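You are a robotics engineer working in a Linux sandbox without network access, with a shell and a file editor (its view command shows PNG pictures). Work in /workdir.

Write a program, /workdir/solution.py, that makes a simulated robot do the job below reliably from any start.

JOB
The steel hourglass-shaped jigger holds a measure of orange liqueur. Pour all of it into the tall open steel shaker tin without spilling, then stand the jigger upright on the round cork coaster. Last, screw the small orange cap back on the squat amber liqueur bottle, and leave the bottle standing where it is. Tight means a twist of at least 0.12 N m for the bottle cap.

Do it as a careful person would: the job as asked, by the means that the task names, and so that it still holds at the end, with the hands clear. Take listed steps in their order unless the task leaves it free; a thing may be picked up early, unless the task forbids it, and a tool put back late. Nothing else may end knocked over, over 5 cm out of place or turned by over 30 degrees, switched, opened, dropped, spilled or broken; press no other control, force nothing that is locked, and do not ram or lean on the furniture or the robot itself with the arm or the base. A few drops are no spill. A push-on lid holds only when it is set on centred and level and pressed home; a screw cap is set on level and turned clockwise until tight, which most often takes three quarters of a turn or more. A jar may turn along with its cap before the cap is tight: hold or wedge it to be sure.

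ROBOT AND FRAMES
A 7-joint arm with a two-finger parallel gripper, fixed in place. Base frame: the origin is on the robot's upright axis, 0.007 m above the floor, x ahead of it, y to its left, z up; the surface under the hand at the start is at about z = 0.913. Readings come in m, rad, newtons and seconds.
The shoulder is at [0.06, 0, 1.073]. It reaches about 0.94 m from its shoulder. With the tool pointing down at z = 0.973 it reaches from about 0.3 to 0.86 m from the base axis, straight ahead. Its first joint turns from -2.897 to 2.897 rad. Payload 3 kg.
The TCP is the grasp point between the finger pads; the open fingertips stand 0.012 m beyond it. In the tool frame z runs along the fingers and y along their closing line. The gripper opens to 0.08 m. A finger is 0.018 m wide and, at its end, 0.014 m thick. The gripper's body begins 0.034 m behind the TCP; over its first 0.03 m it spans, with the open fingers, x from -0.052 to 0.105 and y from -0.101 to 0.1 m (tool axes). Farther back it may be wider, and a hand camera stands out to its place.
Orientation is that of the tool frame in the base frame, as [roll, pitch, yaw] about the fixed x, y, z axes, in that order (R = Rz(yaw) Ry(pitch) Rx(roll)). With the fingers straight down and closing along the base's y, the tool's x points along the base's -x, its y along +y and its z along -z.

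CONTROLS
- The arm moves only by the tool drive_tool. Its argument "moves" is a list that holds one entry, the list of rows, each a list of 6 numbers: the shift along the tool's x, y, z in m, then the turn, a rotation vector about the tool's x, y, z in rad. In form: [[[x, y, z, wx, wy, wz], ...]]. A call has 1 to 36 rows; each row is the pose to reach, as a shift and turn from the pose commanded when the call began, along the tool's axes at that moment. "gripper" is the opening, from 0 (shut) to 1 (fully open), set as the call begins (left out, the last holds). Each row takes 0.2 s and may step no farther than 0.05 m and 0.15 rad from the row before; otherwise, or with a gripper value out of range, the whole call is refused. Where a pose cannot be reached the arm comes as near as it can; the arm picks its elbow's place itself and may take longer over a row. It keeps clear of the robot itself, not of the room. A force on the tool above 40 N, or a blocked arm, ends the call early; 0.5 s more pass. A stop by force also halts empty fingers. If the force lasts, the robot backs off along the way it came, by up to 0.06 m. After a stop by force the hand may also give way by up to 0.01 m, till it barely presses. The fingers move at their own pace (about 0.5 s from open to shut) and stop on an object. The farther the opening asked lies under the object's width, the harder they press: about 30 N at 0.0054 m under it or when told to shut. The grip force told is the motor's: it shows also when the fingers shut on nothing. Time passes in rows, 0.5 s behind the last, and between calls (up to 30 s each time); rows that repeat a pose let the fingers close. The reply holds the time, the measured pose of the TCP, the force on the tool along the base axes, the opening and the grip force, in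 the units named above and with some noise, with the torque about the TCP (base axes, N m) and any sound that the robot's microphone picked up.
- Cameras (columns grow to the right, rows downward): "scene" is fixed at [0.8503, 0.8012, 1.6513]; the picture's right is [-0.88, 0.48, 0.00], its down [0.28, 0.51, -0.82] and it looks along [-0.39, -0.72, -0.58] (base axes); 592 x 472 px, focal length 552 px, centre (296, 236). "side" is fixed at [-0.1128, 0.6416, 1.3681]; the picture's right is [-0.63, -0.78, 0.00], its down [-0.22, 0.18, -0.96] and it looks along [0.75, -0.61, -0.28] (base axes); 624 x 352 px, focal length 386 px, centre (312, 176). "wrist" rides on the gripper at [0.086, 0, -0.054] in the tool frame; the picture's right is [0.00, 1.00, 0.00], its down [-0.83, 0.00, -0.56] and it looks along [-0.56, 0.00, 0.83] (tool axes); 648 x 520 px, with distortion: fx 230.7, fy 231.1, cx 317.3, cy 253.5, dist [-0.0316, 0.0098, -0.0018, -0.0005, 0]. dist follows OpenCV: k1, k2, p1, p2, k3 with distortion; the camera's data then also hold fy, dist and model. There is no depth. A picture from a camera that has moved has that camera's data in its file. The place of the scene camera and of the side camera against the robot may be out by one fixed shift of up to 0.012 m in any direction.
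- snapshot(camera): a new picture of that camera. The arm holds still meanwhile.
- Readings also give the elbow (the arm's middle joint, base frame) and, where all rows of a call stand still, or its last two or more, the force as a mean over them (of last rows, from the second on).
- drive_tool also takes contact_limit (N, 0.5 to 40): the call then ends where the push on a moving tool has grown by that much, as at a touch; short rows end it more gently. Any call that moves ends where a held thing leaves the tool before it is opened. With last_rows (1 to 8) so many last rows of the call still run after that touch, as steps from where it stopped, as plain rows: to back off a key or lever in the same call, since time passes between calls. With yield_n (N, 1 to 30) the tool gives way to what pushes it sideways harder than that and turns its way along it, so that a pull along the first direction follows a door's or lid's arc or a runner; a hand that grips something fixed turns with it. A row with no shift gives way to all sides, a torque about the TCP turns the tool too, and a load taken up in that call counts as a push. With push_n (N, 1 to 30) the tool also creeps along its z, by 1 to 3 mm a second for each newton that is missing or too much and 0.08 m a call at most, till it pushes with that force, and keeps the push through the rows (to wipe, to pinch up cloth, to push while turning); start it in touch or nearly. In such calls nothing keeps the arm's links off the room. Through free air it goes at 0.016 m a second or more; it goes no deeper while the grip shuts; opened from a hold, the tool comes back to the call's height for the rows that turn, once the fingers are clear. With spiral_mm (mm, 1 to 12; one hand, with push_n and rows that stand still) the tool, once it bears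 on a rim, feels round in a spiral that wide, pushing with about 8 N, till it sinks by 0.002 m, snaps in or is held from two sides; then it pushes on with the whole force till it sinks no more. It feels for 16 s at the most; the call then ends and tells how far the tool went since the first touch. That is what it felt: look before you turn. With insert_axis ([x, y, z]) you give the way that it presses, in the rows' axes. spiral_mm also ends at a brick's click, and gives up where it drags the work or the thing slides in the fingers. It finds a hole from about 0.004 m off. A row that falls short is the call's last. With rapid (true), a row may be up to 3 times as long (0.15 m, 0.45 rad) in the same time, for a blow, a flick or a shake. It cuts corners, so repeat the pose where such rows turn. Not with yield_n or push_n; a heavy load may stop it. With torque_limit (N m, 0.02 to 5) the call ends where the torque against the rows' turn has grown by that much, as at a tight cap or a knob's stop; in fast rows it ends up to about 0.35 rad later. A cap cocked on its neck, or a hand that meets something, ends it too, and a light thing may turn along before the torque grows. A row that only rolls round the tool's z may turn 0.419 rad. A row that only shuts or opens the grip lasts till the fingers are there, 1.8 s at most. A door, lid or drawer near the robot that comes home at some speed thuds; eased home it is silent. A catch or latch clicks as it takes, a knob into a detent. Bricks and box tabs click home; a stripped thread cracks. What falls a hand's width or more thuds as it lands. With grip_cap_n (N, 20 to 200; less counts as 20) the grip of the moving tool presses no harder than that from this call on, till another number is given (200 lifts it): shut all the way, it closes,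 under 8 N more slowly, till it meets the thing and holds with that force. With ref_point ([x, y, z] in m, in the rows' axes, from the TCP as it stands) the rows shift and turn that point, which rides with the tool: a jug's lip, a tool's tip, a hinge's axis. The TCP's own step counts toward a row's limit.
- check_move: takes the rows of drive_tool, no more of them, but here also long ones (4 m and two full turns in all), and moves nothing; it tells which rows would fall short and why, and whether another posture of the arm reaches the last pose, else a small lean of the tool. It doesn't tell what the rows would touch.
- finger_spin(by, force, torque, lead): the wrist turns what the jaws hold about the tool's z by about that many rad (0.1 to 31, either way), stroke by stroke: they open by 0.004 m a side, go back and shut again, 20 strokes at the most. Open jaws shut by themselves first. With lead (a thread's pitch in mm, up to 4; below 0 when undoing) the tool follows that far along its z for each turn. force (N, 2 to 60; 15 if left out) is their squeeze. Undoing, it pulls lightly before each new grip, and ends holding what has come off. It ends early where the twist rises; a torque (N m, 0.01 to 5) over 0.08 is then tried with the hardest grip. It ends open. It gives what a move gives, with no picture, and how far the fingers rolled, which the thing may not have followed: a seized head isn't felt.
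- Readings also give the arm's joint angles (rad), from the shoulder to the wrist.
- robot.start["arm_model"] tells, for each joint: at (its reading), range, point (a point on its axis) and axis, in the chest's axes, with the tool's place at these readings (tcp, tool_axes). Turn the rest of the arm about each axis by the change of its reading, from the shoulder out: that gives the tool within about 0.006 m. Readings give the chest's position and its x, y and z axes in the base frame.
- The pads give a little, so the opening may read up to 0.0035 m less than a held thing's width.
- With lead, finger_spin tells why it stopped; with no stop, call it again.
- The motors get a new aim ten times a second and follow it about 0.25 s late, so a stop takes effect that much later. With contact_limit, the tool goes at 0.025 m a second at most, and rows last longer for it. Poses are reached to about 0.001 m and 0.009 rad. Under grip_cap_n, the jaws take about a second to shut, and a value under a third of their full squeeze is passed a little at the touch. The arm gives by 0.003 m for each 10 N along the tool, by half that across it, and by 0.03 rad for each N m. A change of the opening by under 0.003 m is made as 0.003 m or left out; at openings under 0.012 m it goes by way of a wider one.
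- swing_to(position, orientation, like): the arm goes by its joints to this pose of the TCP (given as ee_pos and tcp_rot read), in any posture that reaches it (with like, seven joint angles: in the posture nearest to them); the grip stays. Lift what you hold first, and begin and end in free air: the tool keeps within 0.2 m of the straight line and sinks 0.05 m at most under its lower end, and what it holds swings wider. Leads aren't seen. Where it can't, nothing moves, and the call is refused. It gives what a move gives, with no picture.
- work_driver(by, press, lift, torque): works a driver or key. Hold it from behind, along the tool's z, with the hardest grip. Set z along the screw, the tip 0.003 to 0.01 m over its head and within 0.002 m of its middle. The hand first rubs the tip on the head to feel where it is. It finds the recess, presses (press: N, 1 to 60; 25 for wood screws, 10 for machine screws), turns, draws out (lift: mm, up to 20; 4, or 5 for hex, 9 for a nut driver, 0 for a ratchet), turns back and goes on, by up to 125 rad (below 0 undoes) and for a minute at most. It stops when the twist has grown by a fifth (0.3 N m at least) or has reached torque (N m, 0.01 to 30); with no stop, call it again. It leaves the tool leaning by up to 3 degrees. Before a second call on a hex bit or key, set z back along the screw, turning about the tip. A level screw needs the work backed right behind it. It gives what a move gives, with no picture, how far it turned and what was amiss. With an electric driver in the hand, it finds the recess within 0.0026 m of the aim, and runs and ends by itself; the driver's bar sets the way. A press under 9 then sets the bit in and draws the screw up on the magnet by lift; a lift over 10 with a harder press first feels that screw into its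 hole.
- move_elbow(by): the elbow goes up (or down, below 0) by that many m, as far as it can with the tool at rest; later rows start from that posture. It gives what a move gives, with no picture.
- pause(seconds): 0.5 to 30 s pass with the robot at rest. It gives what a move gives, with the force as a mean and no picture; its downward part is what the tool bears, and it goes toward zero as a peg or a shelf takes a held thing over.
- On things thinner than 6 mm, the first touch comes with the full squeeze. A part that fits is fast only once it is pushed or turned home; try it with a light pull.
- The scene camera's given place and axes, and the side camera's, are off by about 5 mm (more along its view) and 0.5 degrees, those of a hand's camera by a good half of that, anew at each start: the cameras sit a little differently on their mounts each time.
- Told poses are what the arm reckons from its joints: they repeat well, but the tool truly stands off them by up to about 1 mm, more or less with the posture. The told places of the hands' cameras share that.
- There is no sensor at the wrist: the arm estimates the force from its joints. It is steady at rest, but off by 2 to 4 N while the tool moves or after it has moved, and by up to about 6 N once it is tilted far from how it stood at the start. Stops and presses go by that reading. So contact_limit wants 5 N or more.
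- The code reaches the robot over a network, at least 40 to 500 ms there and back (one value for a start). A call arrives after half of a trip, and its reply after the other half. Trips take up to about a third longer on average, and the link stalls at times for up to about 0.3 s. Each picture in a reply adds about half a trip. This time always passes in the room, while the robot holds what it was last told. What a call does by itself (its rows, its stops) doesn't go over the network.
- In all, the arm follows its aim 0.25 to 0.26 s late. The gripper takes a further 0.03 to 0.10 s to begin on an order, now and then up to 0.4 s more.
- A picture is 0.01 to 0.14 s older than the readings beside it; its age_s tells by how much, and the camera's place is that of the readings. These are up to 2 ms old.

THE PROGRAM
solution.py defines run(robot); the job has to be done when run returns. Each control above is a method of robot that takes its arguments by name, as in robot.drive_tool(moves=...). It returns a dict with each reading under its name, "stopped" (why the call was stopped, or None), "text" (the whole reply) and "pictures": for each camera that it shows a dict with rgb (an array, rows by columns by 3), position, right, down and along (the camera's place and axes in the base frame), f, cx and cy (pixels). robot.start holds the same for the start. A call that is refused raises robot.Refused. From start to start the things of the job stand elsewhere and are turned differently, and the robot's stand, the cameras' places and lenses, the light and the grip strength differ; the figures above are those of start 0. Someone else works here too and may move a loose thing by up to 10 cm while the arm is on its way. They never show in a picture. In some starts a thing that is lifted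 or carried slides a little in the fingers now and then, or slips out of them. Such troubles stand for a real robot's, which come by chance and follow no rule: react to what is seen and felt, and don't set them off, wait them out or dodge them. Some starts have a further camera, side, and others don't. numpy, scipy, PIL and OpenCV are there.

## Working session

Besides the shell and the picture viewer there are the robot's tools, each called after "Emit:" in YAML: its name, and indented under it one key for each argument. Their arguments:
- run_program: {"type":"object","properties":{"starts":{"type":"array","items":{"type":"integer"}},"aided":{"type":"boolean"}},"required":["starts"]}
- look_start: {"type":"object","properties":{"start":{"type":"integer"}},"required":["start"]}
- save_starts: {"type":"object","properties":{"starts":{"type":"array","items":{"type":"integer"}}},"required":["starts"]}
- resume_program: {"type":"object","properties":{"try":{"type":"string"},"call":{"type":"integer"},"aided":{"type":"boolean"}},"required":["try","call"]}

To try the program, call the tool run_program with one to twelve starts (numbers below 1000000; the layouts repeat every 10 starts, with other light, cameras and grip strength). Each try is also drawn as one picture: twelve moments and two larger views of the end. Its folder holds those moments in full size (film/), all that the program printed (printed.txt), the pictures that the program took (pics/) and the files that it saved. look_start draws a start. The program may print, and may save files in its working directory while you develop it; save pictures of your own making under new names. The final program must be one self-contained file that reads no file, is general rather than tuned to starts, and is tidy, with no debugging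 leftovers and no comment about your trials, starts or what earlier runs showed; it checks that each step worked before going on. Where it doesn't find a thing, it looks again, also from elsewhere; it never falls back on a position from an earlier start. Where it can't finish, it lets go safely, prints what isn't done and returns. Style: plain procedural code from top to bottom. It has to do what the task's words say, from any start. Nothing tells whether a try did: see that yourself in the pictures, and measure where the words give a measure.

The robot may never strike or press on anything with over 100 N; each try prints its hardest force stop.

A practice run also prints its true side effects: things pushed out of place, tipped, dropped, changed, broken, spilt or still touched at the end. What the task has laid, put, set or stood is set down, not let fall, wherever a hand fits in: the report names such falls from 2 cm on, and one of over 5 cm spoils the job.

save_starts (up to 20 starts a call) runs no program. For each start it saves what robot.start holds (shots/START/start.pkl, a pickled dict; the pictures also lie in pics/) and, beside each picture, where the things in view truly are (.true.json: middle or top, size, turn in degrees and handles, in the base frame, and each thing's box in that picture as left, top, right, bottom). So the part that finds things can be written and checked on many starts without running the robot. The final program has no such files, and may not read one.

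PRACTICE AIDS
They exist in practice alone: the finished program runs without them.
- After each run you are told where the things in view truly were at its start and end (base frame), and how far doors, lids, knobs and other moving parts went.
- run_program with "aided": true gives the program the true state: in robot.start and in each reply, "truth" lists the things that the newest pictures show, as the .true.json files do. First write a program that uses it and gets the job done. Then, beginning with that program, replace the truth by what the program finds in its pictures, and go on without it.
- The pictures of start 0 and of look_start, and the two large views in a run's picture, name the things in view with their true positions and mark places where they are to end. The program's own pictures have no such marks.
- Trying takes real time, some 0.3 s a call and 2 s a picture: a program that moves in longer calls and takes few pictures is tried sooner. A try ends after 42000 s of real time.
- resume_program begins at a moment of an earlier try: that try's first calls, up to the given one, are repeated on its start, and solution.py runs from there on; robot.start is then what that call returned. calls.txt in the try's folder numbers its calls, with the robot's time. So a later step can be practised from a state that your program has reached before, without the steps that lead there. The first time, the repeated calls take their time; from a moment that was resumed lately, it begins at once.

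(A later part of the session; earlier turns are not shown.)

```bash
cd /workdir/dev; cat parts/60_plan* parts/70_look* 
```

```text
# ---------------------------------------------------------------- ways of working

PAD = np.array([0, 0, 0.002])                   # middle of the finger pads in the tool frame
OPEN = 0.06                                     # opening with which the hand comes onto a thing and leaves it
LIFT = 0.03                                     # a thing that is taken is first raised straight by this much
TILTS = np.radians(np.arange(0, 116, 5))        # the jigger's tilts in a pour


def grip_pitches(name, axis, target):
    """Pitches of the fingers against a thing, as if it stood upright, that suit a target, with what each costs."""
    if target == "counter":
        return dict.fromkeys(np.arange(-11, 13) * np.pi / 12, 0.0)
    if name == "jigger":
        by_rim = {1.57: 2.0, 1.2: 2.0, 1.95: 2.0} if target == "coaster" else {}
        return {0.1: 0.0, 0.22: 0.3, 0.35: 0.7, 0.48: 1.0, **by_rim}
    if axis[2] > 0.5:
        return {1.57: 0.0, 1.36: 0.5, 1.78: 0.5, 1.15: 1.0, 1.95: 1.0, 0.95: 1.5, 0.82: 2.0}
    return {0.6: 0.0, 0.35: 0.2, 0.1: 0.5, 2.55: 0.3, 2.8: 0.6}


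def grip_of(job, name, rot):
    """How far up a thing the pads take it with these tool axes, and how wide it is there."""
    axis = axis_of(job, name)
    if name == "cap":
        return 0.0162 if axis[2] > -0.5 else 0.0072, 0.0313
    by_rim = axis[2] > 0.5 and np.mean(rot[..., 2, 2]) < -0.75
    return (0.119, 0.045) if by_rim else (0.074, 0.019)


def grip_point(job, name, rot):
    """Where the tool stands, with the given axes, to take a thing."""
    return job["things"][name] + grip_of(job, name, rot)[0] * axis_of(job, name) - rot @ PAD


def hold_of(job, name, pos, rot):
    """How a thing sits in the tool frame once the fingers, closing at this pose, have squared it."""
    axis, (height, width) = unit(axis_of(job, name) @ rot * [1, 0, 1]), grip_of(job, name, rot)
    point = PAD + (grip_point(job, name, rot) - pos) @ rot * [1, 0, 1]
    return {"name": name, "foot": point - height * axis, "axis": axis, "width": width}


def pitch_of(hold):
    """The pitch of the fingers at which the held thing is upright."""
    return np.arctan2(-hold["axis"][2], hold["axis"][0])


def load_of(hold):
    """A held thing as balls in the tool frame."""
    if hold is None:
        return None
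    heights, radii = np.array(OUTLINE[hold["name"]]).T
    z = np.linspace(0.006, heights[-1] - 0.006, int(heights[-1] / 0.011) + 1)
    return np.c_[hold["foot"] + np.outer(z, hold["axis"]), np.interp(z, heights, radii) + 0.002]


def uprighted(hold, rot):
    """The tool axes nearest to rot with which the held thing stands upright."""
    axis = rot @ hold["axis"]
    lean = np.cross(axis, UP)
    return turn(unit(lean) * np.arctan2(norm(lean), axis[..., 2])[..., None]) @ rot


def stand_off(pos, rot):
    """The point back and above pos from which the open hand comes onto a thing."""
    return pos + 0.08 * unit(UP - rot[..., 2] * [1, 1, 0])


def pour_paths(job, hold):
    """Ways to come down beside the tin and tip the jigger with its lip low over it: places, axes and costs."""
    tin = job["things"]["tin"]
    toward, drift, spin = choices(np.radians(np.arange(-90, 91, 15)), [-0.5, 0, 0.5], [-0.4, 0, 0.4])
    tipping = turn(level(toward + np.pi / 2)[:, None] * TILTS[:, None])
    rot = yaw(np.outer(drift, TILTS)) @ tipping @ yaw(np.outer(spin, TILTS)) @ hand(0.0, pitch_of(hold))
    flow = level(toward[:, None] + np.outer(drift, TILTS))
    top, radius = OUTLINE["jigger"][-1]
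    lip = rot @ (hold["foot"] + top * hold["axis"])
    lip += radius * (np.cos(TILTS)[:, None] * flow - np.outer(np.sin(TILTS), UP))
    short = np.interp(np.degrees(TILTS), [0, 25, 60, 115], [0.056, 0.014, 0.013, 0.004])  # of the tin's axis
    pos = height_of("tin") * UP - short[:, None] * flow - lip
    heights = np.arange(0.008, 0.18, 0.003)
    centres, radii = hand_balls(pos + tin, rot, hold["width"], load_of(hold))
    drop = heights[np.argmax([gap_to(job, "tin", centres + height * UP, radii) > 0.005 for height in heights], 0)]
    later = np.abs(np.subtract.outer(TILTS, TILTS))
    drop = np.max(drop[:, None, :] - 0.09 * (np.hypot(later, 0.1) - 0.1), -1)
    cost = 60 * drop[:, 5:14].mean(1) + 0.2 * (np.abs(drift) + np.abs(spin))
    pos = pos + drop[..., None] * UP
    hover = pos[:, :1] + np.maximum(0, top + 0.03 - drop[:, :1, None]) * UP
    side, shape = choices(bearing(job, tin) + np.linspace(-2, 2, 21), np.flatnonzero(cost < 6.5))
    pos = tin + apply(yaw(side)[:, None], np.hstack([hover, pos])[shape])
    return pos, yaw(side)[:, None] @ np.hstack([rot[:, :1], rot])[shape], 1.5 * cost[shape]


def set_down_paths(pos, rot):
    """Paths that come down onto each of the poses and draw back from it."""
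    pos = np.stack([pos + 0.025 * UP, pos, (pos + stand_off(pos, rot)) / 2, stand_off(pos, rot)], 1)
    return pos, np.repeat(rot[:, None], 4, 1)


def coaster_paths(job, hold):
    """Ways to stand the held thing on the coaster: places, axes and costs."""
    rot = hand(np.arange(42) * np.pi / 21, pitch_of(hold))
    pos = job["things"]["coaster"] + height_of("coaster") * UP - rot @ hold["foot"]
    return set_down_paths(pos, rot) + (np.zeros(len(pos)),)


def room_at(job, spots):
    """How far spots on the counter lie from its edge and from anything on it."""
    gaps = [norm(spots[..., :2] - place[:2]) - max(radius for _, radius in OUTLINE[kind_of(name)])
            for name, place in job["things"].items()]
    return np.min(gaps + [on_map(job["edge"], spots), on_map(job["clutter"], spots)], 0)


def counter_paths(job, hold):
    """Ways to put the held thing down on a roomy spot, upright or else on its side: places, axes and costs."""
    spots = GRID[::12, ::12].reshape(-1, 3) + job["counter"] * UP
    out = norm((spots - job["arm"]["points"][0])[:, :2])
    cost = 30 * np.maximum(0, 0.13 - room_at(job, spots)) + 30 * np.maximum(0, abs(out - 0.55) - 0.13)
    cost += 2 * norm(spots - tool(job)[0]) + job["dice"].uniform(0, 0.4, len(spots))
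    tilts = np.radians([0, 90, -90, 108, -108, 180][:1 if job["full"] else 3 if hold["name"] == "jigger" else 6])
    spot, azimuth, tilt = choices(np.argsort(cost)[:5], np.arange(16) * np.pi / 8, tilts)
    rot = hand(azimuth, pitch_of(hold) + tilt)
    lowest = np.min([z * np.cos(tilt) - r * np.abs(np.sin(tilt)) for z, r in OUTLINE[hold["name"]]], 0)
    pos, downward = spots[spot] - np.outer(lowest, UP) - rot @ hold["foot"], rot[:, 2, 2] < 0.2
    return set_down_paths(pos[downward], rot[downward]) + ((cost[spot] + 3 * abs(tilt))[downward],)


def screw_paths(job, hold):
    """Ways to lower the cap onto the neck and turn it by a stroke: places, axes and costs."""
    neck = job["things"]["bottle"] + height_of("bottle") * UP
    rot = hand(np.arange(48)[:, None] * np.pi / 24 - np.r_[0, np.linspace(-0.05, STROKE + 0.05, 7)], pitch_of(hold))
    pos = neck + np.outer(np.r_[0.035, np.full(7, -SET_ON - 0.005)], UP) - rot @ hold["foot"]
    return pos, rot, np.zeros(len(pos))


# For each place that a thing is carried to: the ways to work there, and how wide the jaws go meanwhile.
WORK = {"tin": (pour_paths, 0.019), "coaster": (coaster_paths, OPEN), "counter": (counter_paths, OPEN),
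        "bottle": (screw_paths, 0.046)}


# ---------------------------------------------------------------- planning

LEG = 0.36                          # the longest straight leg of a route
LEANS = (-1, 0, 1)                  # sideways leans of the elbow, and
WRISTS = (-2.3, -1.3, 0, 1.3, 2.3)  # rolls of the forearm, from which postures are sought
JOINT_WEIGHTS = np.array([0.2, 0.3, 0.2, 0.4, 0.7, 0.5, 0.4])


def low_elbow(job, joints):
    return 2 * np.maximum(0, job["counter"] + 0.4 - forward(job["arm"], joints)[2][..., 3, 2])


def distinct_best(cost, postures, count):
    """Indices of the cheapest postures that differ clearly from each other."""
    picked = []
    for i in np.argsort(cost):
        if np.isinf(cost[i]) or len(picked) == count:
            break
        if (np.abs(postures[picked, 3:] - postures[i, 3:]).max(1) > 0.25).all():
            picked.append(i)
    return picked


def work_goals(job, hold, target):
    """The best ways to work at a target: their paths, the postures that they begin in, and their costs."""
    pos, rot, own = WORK[target][0](job, hold)
    near = (norm(pos - 0.21 * rot[..., 2] - job["arm"]["points"][1]) < 0.8).all(1)
    path, lean, wrist = choices(np.arange(len(pos)), LEANS, WRISTS)
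    drawn = np.argsort(own[path] - 99 * near[path] - 1.5 * job["dice"].gumbel(size=len(path)))[:1800]
    path = path[drawn]
    first = postures_for(job, pos[path, 0], rot[path, 0], lean[drawn], wrist[drawn])[0]
    coarse = np.unique(np.linspace(0, pos.shape[1] - 1, 9).round().astype(int))
    cost = path_cost(job, first, pos[path][:, coarse], rot[path][:, coarse], WORK[target][1], load_of(hold), target)[0]
    cost += own[path] + low_elbow(job, first)
    best = distinct_best(cost, first, 150)
    return {"pos": pos[path[best]], "rot": rot[path[best]], "own": own[path[best]], "joints": first[best],
            "cost": cost[best], "target": target, "opening": WORK[target][1]}


def cruise_goals(job, joints):
    """Poses at cruising height that lie handy for a posture, in the form of goals of work."""
    pos, rot = forward(job["arm"], joints)[:2]
    radius, aside, heading, dip = choices([0.42, 0.54, 0.66], [-0.25, 0, 0.25], [-0.7, 0, 0.7], [0, 0.5])
    pos = job["arm"]["points"][0] * [1, 1, 0] + radius[:, None] * level(bearing(job, pos) + aside)
    pos += (job["counter"] + CRUISE) * UP
    rot = yaw(heading) @ turn(np.outer(0 * dip if job["hold"] else dip, np.cross(UP, rot[:, 2]))) @ rot
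    joints, slack = reach(job["arm"], np.tile(joints, (len(pos), 1)), pos, rot, 25)
    return {"pos": pos[:, None], "rot": rot[:, None], "own": 0 * slack, "joints": joints,
            "cost": np.minimum(20, strain(slack, FAR)), "target": None, "opening": 0.08}


def leg_costs(job, joints, pos, rot, hold, first=False):
    """Costs of going straight from postures to poses, and the postures reached.

    A first leg may be as tight as its start is. A load had best stay upright, low and over the counter.
    """
    opening, load = hold["width"] if hold else 0.08, load_of(hold)
    pos0, rot0 = forward(job["arm"], joints)[:2]
    way, axes = between(pos0, rot0, pos, rot, 16)
    postures, slack = follow(job["arm"], joints, way, axes)
    gaps = np.zeros(way.shape[:2])
    gaps[slack > -1] = clearance(job, postures[slack > -1], opening, load)
    effort = 1 + 40 * np.maximum(0, 1 - gaps / 0.05) ** 2
    if hold and not job["full"]:
        effort += 15 * (way[..., 2] - job["counter"]) + 15 * np.maximum(0, 1 - on_map(job["edge"], way) / 0.13) ** 2
        effort += 12 * np.minimum(0.4, norm(axes @ hold["axis"] - UP))
        if "tin" in job["things"]:
            effort += 10 * (norm((way - job["things"]["tin"])[..., :2]) < 0.08)
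    slack += first * np.maximum(0, 0.06 - reach(job["arm"], joints, pos0, rot0, 0)[1])
    gap = gaps.min(1) + first * np.maximum(0, 0.005 - clearance(job, joints, opening, load))
    cost = 0.1 + apart(pos0, rot0, pos, rot) * effort.mean(1) + 0.5 * strain(slack, gap)
    return cost + 2 * np.abs(np.diff(postures, axis=1)).max((1, 2)) ** 2, postures[:, -1]


def blindness(job, hold, name, pos, rot):
    """Cost of poses from which the hand camera does not see a thing well past the load."""
    view = hand_view(job, dict(job["picture"], told=(MOUNT, MOUNT_AXES)), hold["width"], hold)
    top, radius = OUTLINE[name][-1]
    ring = job["things"][name] + top * UP + radius * level(np.arange(12) * np.pi / 6)
    return 6 * np.maximum(0, 0.75 - sample(view["open"], project(view, (ring - pos[:, None]) @ rot)).mean(1))


def random_steps(job, joints, aims, hold):
    """For each posture a pose, at most a leg away, that lies more or less on the way to its aim."""
    dice, count = job["dice"], len(joints)
    pos0, rot0 = forward(job["arm"], joints)[:2]
    share = np.clip(dice.uniform(-0.2, 1.2, (count, 3)), 0, 1)
    scatter = dice.choice([0.01, 0.04, 0.08, 0.15], (count, 1))
    pos = pos0 + share[:, [0, 0, 1]] * (forward(job["arm"], aims)[0] - pos0) + scatter * dice.normal(size=(count, 3))
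    pos[:, 2] = np.clip(pos[:, 2], job["counter"] + (norm(hold["foot"]) if hold else 0.02) + 0.03,
                        job["counter"] + CRUISE + 0.2)
    rot = forward(job["arm"], joints + share[:, 2:] * np.clip(aims - joints, -1.5, 1.5))[1]
    rot = turn(scatter * dice.normal(size=(count, 3)) * [1.5, 1.5, 5]) @ rot
    if hold:
        rot = np.where(job["full"] | (dice.uniform(size=(count, 1, 1)) < 0.6), uprighted(hold, rot), rot)
    share = np.minimum(1, LEG / apart(pos0, rot0, pos, rot))[:, None]
    return pos0 + share * (pos - pos0), rot0 @ turn(share * turn_vector(inverse(rot0) @ rot))


def plan_route(job, start, goals, hold=None, sight=False, rounds=10):
    """Grow a tree of straight legs from a posture to the goals. Gives the cost, the stops' postures and the goal.

    With sight, the last leg begins where the target can be seen.
    """
    nodes, costs, parents = start[None], np.zeros(1), np.zeros(1, int)
    tried, grown = np.zeros((1, len(goals["cost"])), bool), np.zeros(0, int)
    best = (np.inf, None, None)
    for count in range(1, 4 * rounds + 1 if len(goals["cost"]) else 0):
        pos, rot = forward(job["arm"], nodes)[:2]
        blind = blindness(job, hold, goals["target"], pos, rot) if sight else 0 * costs
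        way = apart(pos[:, None], rot[:, None], goals["pos"][:, 0], goals["rot"][:, 0])
        promise = costs[:, None] + goals["cost"] + 5 * way + 2 * norm((nodes[:, None] - goals["joints"]) * JOINT_WEIGHTS)
        order = promise + blind[:, None] + 99 * (tried | (way > LEG)) - 0.3 * job["dice"].gumbel(size=way.shape)
        node, goal = np.unravel_index(np.argsort(order, None)[:50], way.shape)
        tried[node, goal] = True
        cost, reached = leg_costs(job, nodes[node], goals["pos"][goal, 0], goals["rot"][goal, 0], hold, node == 0)
        cost += path_cost(job, reached, goals["pos"][goal], goals["rot"][goal], goals["opening"], load_of(hold),
                          goals["target"])[0]
        cost = np.where(way[node, goal] > LEG, np.inf, cost + costs[node] + blind[node] + goals["own"][goal])
        if cost.min() < best[0]:
            stops, last = [reached[np.argmin(cost)]], node[np.argmin(cost)]
            while last:
                stops, last = [nodes[last]] + stops, parents[last]
            best = cost.min(), stops, goal[np.argmin(cost)]
        if count >= rounds and best[0] < goals["cost"].min() + 5 * count / rounds:
            break
        cell = np.unique(np.round(nodes[:, 3:] / 0.5) @ [1, 20, 400, 8000], return_inverse=True)[1]
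        score = promise.min(1) + np.bincount(cell[grown], minlength=len(nodes))[cell] / 100 + 99 * (costs > best[0])
        weight = np.exp(2 * (score.min() - score)) / np.bincount(cell)[cell]
        node = job["dice"].choice(len(nodes), 200, p=weight / weight.sum())
        goal = np.argmin(promise[node] - 0.5 * job["dice"].gumbel(size=promise[node].shape), 1)
        cost, reached = leg_costs(job, nodes[node], *random_steps(job, nodes[node], goals["joints"][goal], hold), hold,
                                  node == 0)
        clear, grown = np.isfinite(cost), np.r_[grown, node]
        nodes, costs = np.vstack([nodes, reached[clear]]), np.r_[costs, (costs[node] + cost)[clear]]
        parents, tried = np.r_[parents, node[clear]], np.pad(tried, ((0, clear.sum()), (0, 0)))
    return best


def route_up(job, joints):
    return plan_route(job, joints, cruise_goals(job, joints), job["hold"], rounds=5)[:2]


def without(job, name):
    return dict(job, things={other: place for other, place in job["things"].items() if other != name})


def plan_grip(job, name, target):
    """The route down to where the hand stands off a thing, for the grip that best suits the work at the target."""
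    later, axis, grips = without(job, name), axis_of(job, name), []
    sides = np.arange(42) * np.pi / 21 + job["dice"].uniform() if abs(axis[2]) > 0.5 else np.linspace(-0.2, 0.2, 7)
    side, lean, wrist = choices(sides, LEANS, WRISTS)
    tips = np.stack(choices([-0.009, 0.009], [-OPEN / 2 - 0.014, OPEN / 2 + 0.014], [0.0115]), 1)
    for pitch, pitch_cost in grip_pitches(name, axis, target).items():
        rot = frame_along(axis) @ hand(side, pitch)
        pos = grip_point(job, name, rot)
        hold = hold_of(job, name, pos[0], rot[0])
        if gap_to(job, name, pos[0] + HAND_BALLS[:, :3] @ rot[0].T, HAND_BALLS[:, 3]) < 0.002:
            continue
        gripping, slack = postures_for(job, pos, rot, lean, wrist)
        lifted = reach(job["arm"], gripping, pos + LIFT * UP, rot, 3)[0]
        fits = (slack > 0) & (pos[:, 2] + (rot[:, 2] @ tips.T).min(1) > job["counter"])
        fits &= clearance(later, lifted, hold["width"]) > 0.002
        cost, ready = path_cost(later, gripping, *between(pos, rot, stand_off(pos, rot), rot, 6), OPEN, target="coaster")
        cost = np.where(fits, cost + pitch_cost + low_elbow(job, gripping), np.inf)
        if np.isfinite(cost).any():
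            goals = work_goals(later, hold, target)
            for i in distinct_best(cost, gripping, 12 if len(goals["cost"]) else 0):
                rough = cost[i] + np.min(goals["cost"] + 2 * norm((goals["joints"] - gripping[i]) * JOINT_WEIGHTS))
                grips.append((rough, cost[i], ready[i], lifted[i], hold, goals))
    plans = []
    for rough, cost, ready, lifted, hold, goals in sorted(grips, key=lambda grip: grip[0])[:8]:
        up_cost, stops = route_up(job, ready)
        if np.isfinite(up_cost):
            cost += up_cost + plan_route(later, lifted, goals, hold, rounds=6)[0]
            note(job, "grip", name, rough, cost, pitch_of(hold), ready)
            if np.isfinite(cost):
                plans.append((cost, stops[::-1] + [ready]))
        if len(plans) == 3:
            break
    return min(plans, key=lambda plan: plan[0])[1] if plans else None


def plan_regrip(job):
    """The route down to where the hand stands over the cap that sits on the bottle."""
    later, poses = without(job, "cap"), []
    for pitch, pitch_cost in grip_pitches("cap", UP, "bottle").items():
        rot = hand(0.0, pitch)
        goals = work_goals(later, hold_of(job, "cap", grip_point(job, "cap", rot), rot), "bottle")
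        poses += zip(goals["cost"][:2] + pitch_cost, goals["joints"])
    for _, ready in sorted(poses, key=lambda pose: pose[0]):
        cost, stops = route_up(job, ready)
        if np.isfinite(cost):
            return stops[::-1] + [ready]
    raise RuntimeError("there is no clear way to the cap on the bottle")


# ---------------------------------------------------------------- looking

THINGS = ("coaster", "tin", "bottle", "mezcal", "cap", "strainer", "martini", "martini 2", "jigger", "pint")
# The dark lines round the inside of the jigger: their radii, their heights, and how high they seem under liqueur.
MARK_RADII = np.array([0.0213, 0.019, 0.0166, 0.0136, 0.0073])
MARKS_EMPTY = np.array([0.1215, 0.1153, 0.1082, 0.0983, 0.0785])
MARKS_FULL = np.array([0.1215, 0.1153, 0.1088, 0.102, 0.0855])


def snapshot(job):
    job["picture"] = make_view(job["robot"].snapshot(camera="wrist")["pictures"]["wrist"])
    return job["picture"]


def look(job):
    return hand_view(job, snapshot(job), job["now"]["opening"], job["hold"])


def go_up(job):
    """Rise to cruising height."""
    for _ in range(4):
        if tool(job)[0][2] > job["counter"] + CRUISE - 0.02:
            return
        for posture in route_up(job, joints_now(job))[1] or []:
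            travel(job, *forward(job["arm"], posture)[:2])
            if strayed(job, posture):
                break
    raise RuntimeError("there is no clear way up")


def overview(job, azimuth, steep):
    """A picture from cruising height: from over the things if steep, else from the robot's side of them."""
    radius, pitch, roll = (0.6, 0.9, 0.0) if steep else (0.46, 1.5, np.pi)
    pos = job["arm"]["points"][0] + radius * level(azimuth)
    pos[2] = job["counter"] + CRUISE
    swing(job, postures_for(job, pos, hand(azimuth, pitch, roll))[0])
    return snapshot(job)


def calibrate(job, pictures):
    """Set the camera's mount and the counter's height from pictures with open, empty fingers."""
    job["mount"], job["things"] = mount_error(pictures), {}
    views = [hand_view(job, picture, 0.08) for picture in pictures]
    job["colour"] = counter_colour(views)
    find(job, "coaster", views, leeway=0.02)
    if job["things"]:
        job["things"]["coaster"] = refine(job, "coaster", job["things"]["coaster"], views, 0.003, 0.02)
        job["counter"] = job["things"]["coaster"][2]
        for name in ("tin", "bottle", "mezcal"):
            find(job, name, views, leeway=0.005)
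        fit_together(job, views)


def forget(job, name):
    del job["things"][name]
    job["fallen"].pop(name, None)


def find_all(job, views):
    """Keep the things that the views show standing in their places, and search for all others."""
    for name in list(job["things"]):
        place = job["things"][name] = refine(job, name, job["things"][name], views, 0.004, 0.00003)
        if name == "cap" or name in job["fallen"] or not is_like(name, *likeness(job, name, place, views)[:2]):
            note(job, "gone", name, likeness(job, name, place, views))
            forget(job, name)
    for name in THINGS:
        handled = job["mapped"] and (name == "cap" or name == "jigger" and not job["full"])
        if name not in job["things"] and not handled:
            find(job, name, views)
    if job["mapped"] and job["things"]:
        if "jigger" not in job["things"]:
            find_jigger(job, views)
        find_cap(job, views)
    elif job["things"]:
        map_counter(job, views)
        job["mapped"] = True


def survey(job, wanted):
    """Look over the whole counter, and again from other places as long as a wanted thing is missing."""
    go_up(job)
    job["brush"] = 0.0
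    sweep = [-0.1, 0.4, 0.9, 1.4][::1 if bearing(job, tool(job)[0]) < 0.65 else -1]
    pictures = [overview(job, azimuth, False) for azimuth in sweep]
    for steep, azimuths in ((True, 0.65 + 0.72 * (np.array(sweep[::-1]) - 0.65)), (True, [-0.4, -0.1, 0.3, 0.65, 1.0, 1.4]),
                            (False, [1.15, 0.65, 0.15, -0.5])):
        pictures += [overview(job, azimuth, steep) for azimuth in azimuths]
        if not job["mapped"]:
            calibrate(job, pictures)
        if job["things"]:
            find_all(job, [hand_view(job, picture, 0.08) for picture in pictures])
        note(job, "things", job["things"], job["counter"])
        if all(name in job["things"] for name in wanted):
            return


def jigger_marks(pose, eye, full):
    """Points and directions of the lines inside the jigger that the eye sees through its mouth."""
    frame, heights = frame_along(pose["axis"]), MARKS_FULL if full else MARKS_EMPTY
    eye = (eye - pose["foot"]) @ frame
    mark, angle = choices(np.arange(len(heights)), np.arange(36) * np.pi / 18)
    points = heights[mark, None] * UP + MARK_RADII[mark, None] * level(angle)
    at_mouth = points + (eye - points) * (heights[0] - points[:, 2:]) / (eye[2] - points[:, 2:])
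    shown = norm(at_mouth[:, :2]) < MARK_RADII[0] + np.where(mark, -0.001, 0.001)
    return points[shown] @ frame.T + pose["foot"], level(angle + np.pi / 2)[shown] @ frame.T


def close_views(job, blur):
    """The newest picture as two views in the tool frame, one of its edges and one of its dark lines."""
    view = remount(job["picture"], MOUNT, MOUNT_AXES, job["mount"])
    return (dict(view, field=edge_field(edge_tensor(view["rgb"], 0.6 * blur))),
            dict(view, field=line_field(view["rgb"], blur)))


def hold_match(views, hold, full, shifts=np.zeros((1, 3))):
    """How well a hold matches the close views, for each shift of it."""
    agree, seen = edge_support(views[0], *posed_contour(hold["name"], hold["foot"], hold["axis"], views[0]["pos"]), shifts)
    if hold["name"] == "jigger":
        marks = edge_support(views[1], *jigger_marks(hold, views[1]["pos"], full), shifts)
        agree, seen = agree + marks[0], seen + marks[1]
    return agree / (seen + 0.15 * seen.max() + 15)


def slid(hold, shift, angle):
    """A hold shifted, and turned about the fingers' closing line."""
    rot = turn([0, angle, 0])
    return dict(hold, foot=PAD + shift + rot @ (hold["foot"] - PAD), axis=rot @ hold["axis"])


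def measure_hold(job):
    """How the held thing sits in the fingers by the newest picture. It is as before, unless that is clearly wrong."""
    hold = old = job["hold"]
    for blur, scope, steps, aside, angles in ((1.8, 0.008, 29, [0], np.linspace(-0.36, 0.36, 19)),
                                              (1.2, 0.0012, 9, [-0.0004, 0, 0.0004], np.linspace(-0.06, 0.06, 13)),
                                              (1.2, 0.0003, 5, [-0.00015, 0, 0.00015], np.linspace(-0.012, 0.012, 7))):
        views, trials = close_views(job, blur), []
        shifts = np.stack(choices(np.linspace(-scope, scope, steps), aside, np.linspace(-scope, scope, steps)), 1)
        for angle in angles:
            turned = slid(hold, 0, angle)
            merit = hold_match(views, turned, job["full"], shifts) - 10 * norm(shifts)
            merit -= 0.2 * norm(turned["axis"] - old["axis"])
            trials.append((merit.max(), slid(hold, shifts[np.argmax(merit)], angle)))
        hold = max(trials, key=lambda trial: trial[0])[1]
    match, old_match = (hold_match(views, each, job["full"])[0] for each in (hold, old))
    note(job, "hold", hold["name"], hold["foot"], hold["axis"], match, old_match, hold_match(views, hold, not job["full"])[0], job["now"]["opening"])
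    return hold if match > max(0.2, old_match + 0.07) else old


def check_hold(job):
    """Feel and see that the held thing is still in the fingers, and enter how it sits there now."""
    if abs(job["now"]["opening"] - job["hold"]["width"]) > 0.006:
        raise RuntimeError(f"the {job['hold']['name']} is not in the fingers")
    snapshot(job)
    job["hold"] = measure_hold(job)
    return hand_view(job, job["picture"], job["now"]["opening"], job["hold"])


def shows(job, name, view):
    """Whether enough of a thing's outline lies open in a view to judge it by."""
    return likeness(job, name, job["things"][name], [view])[2] > 30


def watch(job, name):
    """A new view, in which the load and, unless it is hidden, the named thing are seen to be in their places."""
    view = check_hold(job) if job["hold"] else look(job)
    if name not in job["things"] or not shows(job, name, view):
        return view
    here = refine(job, name, job["things"][name], [view], 0.008)
    edges = likeness(job, name, here, [view])[0]
    note(job, "watch", name, here, *likeness(job, name, here, [view]))
    if edges < 0.68:
        there = refine(job, name, rough_place(job, name, here, [view], 0.11, 111), [view], 0.006)
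        there_edges, there_colours, _ = likeness(job, name, there, [view])
        if norm(there - here) > 0.005 and there_edges > edges + 0.08 and is_like(name, there_edges, 1.5 * there_colours):
            job["things"][name] = there
            raise RuntimeError(f"the {name} has moved")
    if edges < 0.8 * LEAST_LIKENESS[name][0]:
        forget(job, name)
        raise RuntimeError(f"the {name} is not where it was")
    return view


def locate(job, name, views, leeway=0.0003, scope=0.008):
    """Enter the place at which the views show a thing, and give how far that is from its former one."""
    old = job["things"][name]
    job["things"][name] = refine(job, name, old, views, scope, leeway)
    if name in job["fallen"]:
        enter_pose(job, name, job["things"][name], job["fallen"][name], views)
    note(job, "shift", name, job["things"][name], job["things"][name] - old, axis_of(job, name))
    return job["things"][name] - old


def search_with_load(job, name):
    """Look for a thing that has been moved, from here and then from above, with the load kept upright."""
    views = [look(job)]
    go_up(job)
    pos, rot = tool(job)
    for angle in (0, 0.5, -0.5, 1.0, -1.0):
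        if np.isfinite(leg_costs(job, joints_now(job)[None], pos, yaw(angle) @ rot, job["hold"], True)[0][0]):
            travel(job, pos, yaw(angle) @ rot)
            views.append(look(job))
        if angle < 0:
            find(job, name, views)
            if name in job["things"]:
                return
    raise RuntimeError(f"the {name} is not found")
```

```bash
cd /workdir/dev; cat parts/80_job* parts/85_run* 
```

```text
# ---------------------------------------------------------------- handling

TIGHT = 0.12    # twist of a tight cap, N m
PRESS = 16      # N down on the cap, so that the bottle holds on the counter against that twist


def regripped(pos, rot, old, new):
    """The tool poses that put a thing, held as new, where the given poses put it when held as old."""
    slide = hand(0.0, pitch_of(old)).T @ hand(0.0, pitch_of(new))
    return pos + rot @ (old["foot"] - slide @ new["foot"]), rot @ slide


def come_down(job, name, stops):
    """Follow a route from cruising height down to a thing, watching it. Gives the views on the way."""
    go_up(job)
    swing(job, stops[0])
    set_jaws(job, OPEN)
    views = [watch(job, name)]
    for posture in stops[1:]:
        pos, rot = forward(job["arm"], posture)[:2]
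        if np.isinf(path_cost(job, joints_now(job), *between(*tool(job), pos[None], rot, 16), OPEN, target=name)[0][0]):
            raise RuntimeError(f"there is no clear way down to the {name}")
        travel(job, pos, rot)
        views.append(watch(job, name))
    return views


def grasp(job, name, stops):
    """Come onto a thing by a route, steering by the hand camera, and close the fingers on it."""
    views = come_down(job, name, stops)
    axis, planned = axis_of(job, name), forward(job["arm"], stops[-1])[1]
    for share in (0.4, 0.0, 0.0):
        locate(job, name, views[-3:], 0.002)
        rot = turn(np.cross(axis, axis_of(job, name))) @ planned
        pos = grip_point(job, name, rot)
        if not glide(job, pos + share * (stand_off(pos, rot) - pos), rot, speed=0.06, contact_limit=15):
            raise RuntimeError(f"the hand was held up at the {name}")
        views.append(watch(job, name))
    set_jaws(job, grip_of(job, name, rot)[1] + 0.01)
    set_jaws(job, 0, 6, grip_cap_n=60)
    job["hold"] = hold_of(job, name, *tool(job))
    forget(job, name)
    check_hold(job)


def lift(job):
    pos, rot = tool(job)
    glide(job, pos + LIFT * UP, rot, speed=0.05)
    check_hold(job)


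def take(job, name, target):
    """Pick a thing up in a grip that suits the work at the target. If none does, put it down handier first."""
    for purpose, brush in ((target, 0.0), ("counter", 0.0), ("counter", 0.006), ("counter", 0.012)):
        job["brush"] = brush
        stops = plan_grip(job, name, purpose)
        if stops:
            break
    else:
        raise RuntimeError(f"there is no clear way to take the {name}")
    grasp(job, name, stops)
    lift(job)
    if purpose != target:
        put_aside(job)
        raise RuntimeError(f"the {name} was awkward to take and has been put down anew")


def carry(job, target):
    """Bring the held thing over the target. Gives the path of the work there and the last views of the target."""
    if target in THINGS and target not in job["things"]:
        search_with_load(job, target)
    views = []
    for _ in range(8):
        hold = job["hold"]
        if job["full"]:
            travel(job, tool(job)[0], uprighted(hold, tool(job)[1]))
        goals = work_goals(job, hold, target)
        seen = views and norm(views[-1]["pos"] - job["things"][target] - height_of(target) * UP) < 0.25
        cost, stops, goal = plan_route(job, joints_now(job), goals, hold, sight=target in THINGS and not seen)
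        note(job, "carry", target, cost, [forward(job["arm"], s)[0] for s in stops or []])
        if not stops:
            break
        for posture in stops:
            travel(job, *regripped(*forward(job["arm"], posture)[:2], hold, job["hold"]))
            view = watch(job, target)
            if target in THINGS and shows(job, target, view):
                views.append(view)
            if norm(job["hold"]["axis"] - hold["axis"]) > 0.08 or strayed(job, posture):
                break
        pos, rot = regripped(goals["pos"][goal], goals["rot"][goal], hold, job["hold"])
        if posture is stops[-1] and follow(job["arm"], joints_now(job), pos[None], rot[None])[1][0] > 0.03:
            if norm(job["hold"]["axis"] - hold["axis"]) <= 0.08:
                return pos, rot, views[-3:] or [view]
    if target != "counter":
        put_aside(job)
    raise RuntimeError(f"there is no clear way to the {target} with this grip")


def set_down(job, pos, rot):
    """Lower the held thing till it rests, with the tool at about this pose. Then let go and draw back."""
    for _ in range(4):
        hold = job["hold"]
        travel(job, pos + 0.009 * UP, rot)
        check_hold(job)
        pos, rot = regripped(pos, rot, hold, job["hold"])
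        if norm(job["hold"]["axis"] - hold["axis"]) < 0.04:
            break
    if not touch_down(job, pos - 0.014 * UP, rot):
        raise RuntimeError(f"nothing bears the {hold['name']}")
    note(job, "touched", tool(job)[0] - pos)
    for _ in range(4):
        set_jaws(job, job["now"]["opening"] + 0.0032, 2)
    set_jaws(job, OPEN)
    job["hold"], job["things"][hold["name"]] = None, pos + rot @ job["hold"]["foot"]
    glide(job, stand_off(pos, rot), rot, speed=0.08)


def put_aside(job):
    name = job["hold"]["name"]
    pos, rot, _ = carry(job, "counter")
    set_down(job, pos[1], rot[1])
    forget(job, name)


def pour_liqueur(job):
    if job["full"] and "jigger" in job["fallen"]:
        job["full"], job["spilt"] = False, True
    if not job["full"]:
        return
    if not job["hold"]:
        take(job, "jigger", "tin")
    for _ in range(2):
        pos, rot, views = carry(job, "tin")
        hold = job["hold"]
        pos = pos + locate(job, "tin", views)
        travel(job, pos[1], rot[1])
        pos, rot = regripped(pos + locate(job, "tin", views + [watch(job, "tin")]), rot, hold, job["hold"])
        travel(job, pos[1], rot[1])
        send(job, pos[2:], rot[2:])
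        job["now"] = job["robot"].pause(seconds=3)
        tilt = np.arccos(UP @ tool(job)[1] @ job["hold"]["axis"])
        back = np.arange(max(1, np.argmin(angle_between(rot, tool(job)[1]))), 0, -1)
        travel(job, pos[back[0]], rot[back[0]])
        job["full"] = job["full"] and tilt < np.radians(100)
        send(job, pos[back], rot[back])
        check_hold(job)
        if job["full"]:
            raise RuntimeError("the jigger was not tipped far enough to run empty")
        if hold_match(close_views(job, 1.2), job["hold"], False) > hold_match(close_views(job, 1.2), job["hold"], True):
            return


def on_coaster(job):
    places = [job["things"][name] for name in ("jigger", "coaster") if name in job["things"] and name not in job["fallen"]]
    return len(places) == 2 and norm(places[0] - places[1]) < 0.022


def stand_jigger(job):
    if not job["hold"]:
        take(job, "jigger", "coaster")
    pos, rot, views = carry(job, "coaster")
    set_down(job, pos[1] + locate(job, "coaster", views), rot[1])
    locate(job, "jigger", [look(job)], scope=0.018)
    watch(job, "jigger")
    locate(job, "coaster", [watch(job, "coaster")])
    if not on_coaster(job):
        raise RuntimeError("the jigger stands off the middle of the coaster")


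def set_cap_on(job):
    views = carry(job, "bottle")[2]
    locate(job, "bottle", views, 0.002)
    for offset in np.array([(0, 0), (0, 0), (1, 0), (-1, 0), (0, 1), (0, -1), (2, 0), (-2, 0)]) * 0.0014:
        for height in (0.02, 0.005):
            rot = uprighted(job["hold"], tool(job)[1])
            pos = job["things"]["bottle"] + height_of("bottle") * UP - rot @ job["hold"]["foot"]
            pos += offset @ [np.cross(rot[:, 1], UP), rot[:, 1]]
            glide(job, pos + height * UP, rot, speed=0.04)
            if height > 0.01:
                locate(job, "bottle", views[-2:] + [watch(job, "bottle")], 0.002)
        touch_down(job, pos - (SET_ON + 0.012) * UP, rot)
        note(job, "sunk", tool(job)[0] - pos)
        if pos[2] - tool(job)[0][2] > SET_ON - 0.005:
            check_hold(job)
            return
    raise RuntimeError("the cap does not go onto the neck")


def turn_cap(job, angle, rows):
    """Turn the gripped cap clockwise while pressing it down. Gives the twist that is read at the end."""
    (pos, rot), centre = tool(job), job["things"]["cap"]
    turns = yaw(-angle * np.arange(1, rows + 1) / rows)
    if not send(job, centre + turns @ (pos - centre), turns @ rot, push_n=PRESS, insert_axis=(-UP @ rot).tolist()):
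        raise RuntimeError("the hand was held up in turning the cap")
    return (job["now"]["ft_torque"] + np.cross(tool(job)[0] - centre, job["now"]["contact_force"]))[2]


def feel_twist(job):
    """The twist that the cap takes. It is rocked a little, so that the offset of the readings drops out."""
    twists = []
    for count, least in ((2, 0.5 * TIGHT), (4, 0.75 * TIGHT), (8, TIGHT)):
        twists += [(-turn_cap(job, -0.04, 3) + turn_cap(job, 0.04, 3)) / 2 for _ in range(count)]
        if np.mean(twists) < least:
            break
    return np.mean(twists)


def tighten_cap(job):
    """Turn the cap stroke by stroke till it is felt to be very tight once, or tight three times."""
    pos, rot = tool(job)
    job["hold"], job["things"]["cap"], firmness = None, pos + rot @ job["hold"]["foot"], 0
    while job["strokes"] < 30:
        turn_cap(job, 0, 6)
        parts = 1 if job["strokes"] < 8 else 3
        for _ in range(parts):
            turn_cap(job, STROKE / parts, 9 // parts)
            twist = feel_twist(job)
            note(job, "twist", job["strokes"], twist)
            firmness += int(twist > TIGHT) + 2 * int(twist > 1.4 * TIGHT)
            if firmness >= 3:
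                break
        job["strokes"] += 1
        set_jaws(job, 0.046)
        job["things"]["cap"] = job["things"]["cap"] - THREAD * STROKE / (2 * np.pi) * UP
        glide(job, grip_point(job, "cap", rot) + 0.0006 * PRESS * UP, rot)
        locate(job, "cap", [watch(job, "cap")])
        note(job, "cap", tool(job)[0] - grip_point(job, "cap", rot))
        if firmness >= 3:
            break
        glide(job, grip_point(job, "cap", rot), rot)
        set_jaws(job, 0, 6)
    glide(job, tool(job)[0] + 0.05 * UP, rot, speed=0.08, gripper=0.046 / 0.08)
    if firmness < 3:
        raise RuntimeError("the cap does not get tight")


# ---------------------------------------------------------------- the job

def cap_bottle(job):
    if not job["hold"] and job["things"]["cap"][2] > job["counter"] + 0.1:
        grasp(job, "cap", plan_regrip(job))
        if not job["strokes"]:
            lift(job)
    elif not job["hold"]:
        job["strokes"] = 0
        take(job, "cap", "bottle")
    if not job["strokes"]:
        set_cap_on(job)
    tighten_cap(job)


STEPS = [(pour_liqueur, ("jigger", "tin", "coaster"), "the liqueur is not poured into the tin"),
         (stand_jigger, ("jigger", "coaster"), "the jigger does not stand on the coaster"),
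         (cap_bottle, ("cap", "bottle"), "the cap is not tight on the bottle")]


def take_stock(job):
    """After a trouble: let things come to rest, and open the fingers unless they still hold their load."""
    job["now"] = job["robot"].pause(seconds=2)
    if job["hold"] and abs(job["now"]["opening"] - job["hold"]["width"]) > 0.006:
        job["hold"] = None
    if not job["hold"]:
        set_jaws(job, 0.08)


def attempt(job, action, tries):
    """Try an action till it gets through without trouble."""
    for _ in range(tries):
        try:
            return action(job)
        except (RuntimeError, job["robot"].Refused) as trouble:
            print(f"Trouble: {trouble}.")
            note(job, "TROUBLE", str(trouble))
            take_stock(job)


def work(job):
    """Do the steps that are left, in their order."""
    surveyed = False
    while job["steps"]:
        if not job["hold"] and (job["fallen"] or not surveyed):
            survey(job, [name for _, names, _ in job["steps"] for name in names])
            surveyed = True
        if STEPS[1] not in job["steps"] and not on_coaster(job):
            job["steps"].insert(int(bool(job["hold"])), STEPS[1])
        step, names, _ = job["steps"][0]
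        missing = [name for name in names if name not in job["things"]]
        if missing and not job["hold"]:
            raise RuntimeError(f"the {missing[0]} is not found")
        step(job)
        job["steps"].pop(0)


def withdraw(job):
    if job["hold"]:
        put_aside(job)
    go_up(job)


def run(robot):
    job = {
        "robot": robot, "now": robot.start, "arm": read_arm(robot.start), "dice": np.random.default_rng(0),
        "tables": {kind: distance_table(outline) for kind, outline in OUTLINE.items()},
        "things": {}, "fallen": {},  # the place of each known thing, and the axis of those that are not upright
        "counter": 0.92, "clutter": np.ones((1, 1)), "mapped": False,  # measured in the first survey
        "hold": None,  # name, foot and axis of what is in the fingers, in the tool frame
        "brush": 0.0, "full": True, "spilt": False, "strokes": 0, "steps": list(STEPS)}
    note(job, "begin")
    attempt(job, work, 10)
    attempt(job, withdraw, 3)
    left = ["the jigger fell over before it was poured"] * job["spilt"] + [text for _, _, text in job["steps"]]
    print("Not done: " + "; ".join(left) + "." if left else "Done.")
```

```bash
cd /workdir/dev; cat t_watch.py; cat f_drop.py; cat ed.py; ls; ls ../runs | tail -30
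```

```text
from data import *
from core import *
import core, multiprocessing as mp
def one(run):
    LOG,NOTES=pickle.load(open(run+'/log.pkl','rb')); g=np.random.default_rng(1); out=[]; core.note=lambda *a:None; cnt={}
    for i,a in NOTES:
        if a[0]!='watch' or LOG[i-1][0]!='snapshot': continue
        name=a[1]; cnt[name]=cnt.get(name,0)+1
        if cnt[name]>7: continue
        job=dict(LOG[i-1][3]); view=hand_view(job,make_view(LOG[i-1][2]['pictures']['wrist']),job['now']['opening'],job['hold']); P=job['things'][name]
        for d in (0,.012,.02,.03,.05,.09):
            j=dict(job,things=dict(job['things'])); j['things'][name]=P+d*level(g.uniform(0,7))
            if not shows(j,name,view): continue
            place=refine(j,name,j['things'][name],[view],.008); e,c,s=likeness(j,name,place,[view])
            core.look=core.check_hold=lambda j:view
            try: watch(j,name); res='ok'
            except RuntimeError as x: res='gone' if name not in j['things'] else 'moved' if norm(j['things'][name]-a[2])<.006 else 'wrong'
            out.append((name,d,norm(place-a[2]),res))
    return out
R=sum(mp.Pool(2).map(one,sorted(glob.glob('../runs/024_*')+glob.glob('../runs/018_*'))),[]); pickle.dump(R,open('/tmp/w.pkl','wb'))
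from collections import Counter
for n in('jigger','tin','coaster','cap','bottle'):
    print(n,Counter(r[3] for r in R if r[0]==n and r[1]==0),Counter(r[3] for r in R if r[0]==n and r[2]>.006),np.round([r[2] for r in R if r[0]==n and r[2]>.006 and r[3]=='ok'],3))

# practice harness: lets go of the load once on the way
DROPS={}
real_travel=travel; real_carry=carry; NOW=[None]
def carry(job,target):
    if not DROPS:
        g=np.random.default_rng(int(job['counter']*1e7)+SALT); DROPS.update(coaster=g.uniform(.05,.3),bottle=g.uniform(.05,.3))
    NOW[0]=target
    try: return real_carry(job,target)
    finally: NOW[0]=None
def travel(job,pos,rot):
    t=NOW[0]
    if job['hold'] and DROPS.get(t,0)>0:
        p,R=tool(job); d=norm(pos-p)
        if d>DROPS[t]:
            s=DROPS[t]/d; DROPS[t]=0; real_travel(job,p+s*(pos-p),R@turn(s*turn_vector(R.T@rot)))
            set_jaws(job,0.07,3); set_jaws(job,0,6); note(job,'DROPPED',tool(job)[0]); raise RuntimeError('practice drop')
        DROPS[t]-=d
    return real_travel(job,pos,rot)
SALT=0
import glob
def rep(a,b,count=1):
    hits=[f for f in sorted(glob.glob('/workdir/dev/parts/*.py')) if a in open(f).read()]
    n=sum(open(f).read().count(a) for f in hits)
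    assert n==count or count==0 and n>0,(n,a)
    for f in hits:
        s=open(f).read(); open(f,'w').write(s.replace(a,b))
def fn(name,new):
    import re
    for f in sorted(glob.glob('/workdir/dev/parts/*.py')):
        s=open(f).read(); m=re.search(r'^def '+name+r'\(.*?(?=\n\n\n|\n?\Z)',s,re.S|re.M)
        if m:
            open(f,'w').write(s[:m.start()]+new.strip('\n')+s[m.end():] if new.strip() else s[:m.start()-3]+s[m.end():]); return
    raise KeyError(name)
b.sh
cal.py
calib.py
calls.py
core.py
data.py
e1.py
e2.py
e3.py
e4.py
e5.py
e6.py
e7.py
e8.py
ed.py
f_drop.py
fall.py
fing.py
jobs.pkl
lay.py
lib0.py
m.py
mk.sh
mkjobs.py
old
ov.py
ov_scene_0.png
ov_scene_12.png
ov_scene_16.png
ov_scene_4.png
ov_scene_8.png
ov_side_0.png
ov_side_12.png
ov_side_16.png
ov_side_4.png
ov_side_8.png
ov_wrist_0.png
ov_wrist_12.png
ov_wrist_16.png
ov_wrist_4.png
ov_wrist_8.png
ovl.py
p.py
parts
stats.py
t1.py
t2.py
t3.py
t4.py
t5.py
t6.py
t_col.py
t_dbg.py
t_find.py
t_fing.py
t_hold.py
t_lay.py
t_lip.py
t_make.py
t_miss.py
t_plan.py
t_prof.py
t_rand.py
t_rest.py
t_rest2.py
t_rest3.py
t_watch.py
t_why.py
t_z.py
tj.py
v_at.py
v_call.py
v_fall.py
v_hold.py
why.sh
wrap.py
z.png
z.py
z2.png
019_start67
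019_start69
020_start66
021_start66
022_start60
022_start61
022_start63
022_start65
022_start66
022_start69
023_start60
023_start62
023_start63
023_start64
023_start65
023_start67
023_start68
023_start69
024_start70
024_start71
024_start72
024_start73
024_start74
024_start75
024_start76
024_start77
024_start78
024_start79
024_start80
024_start81
```

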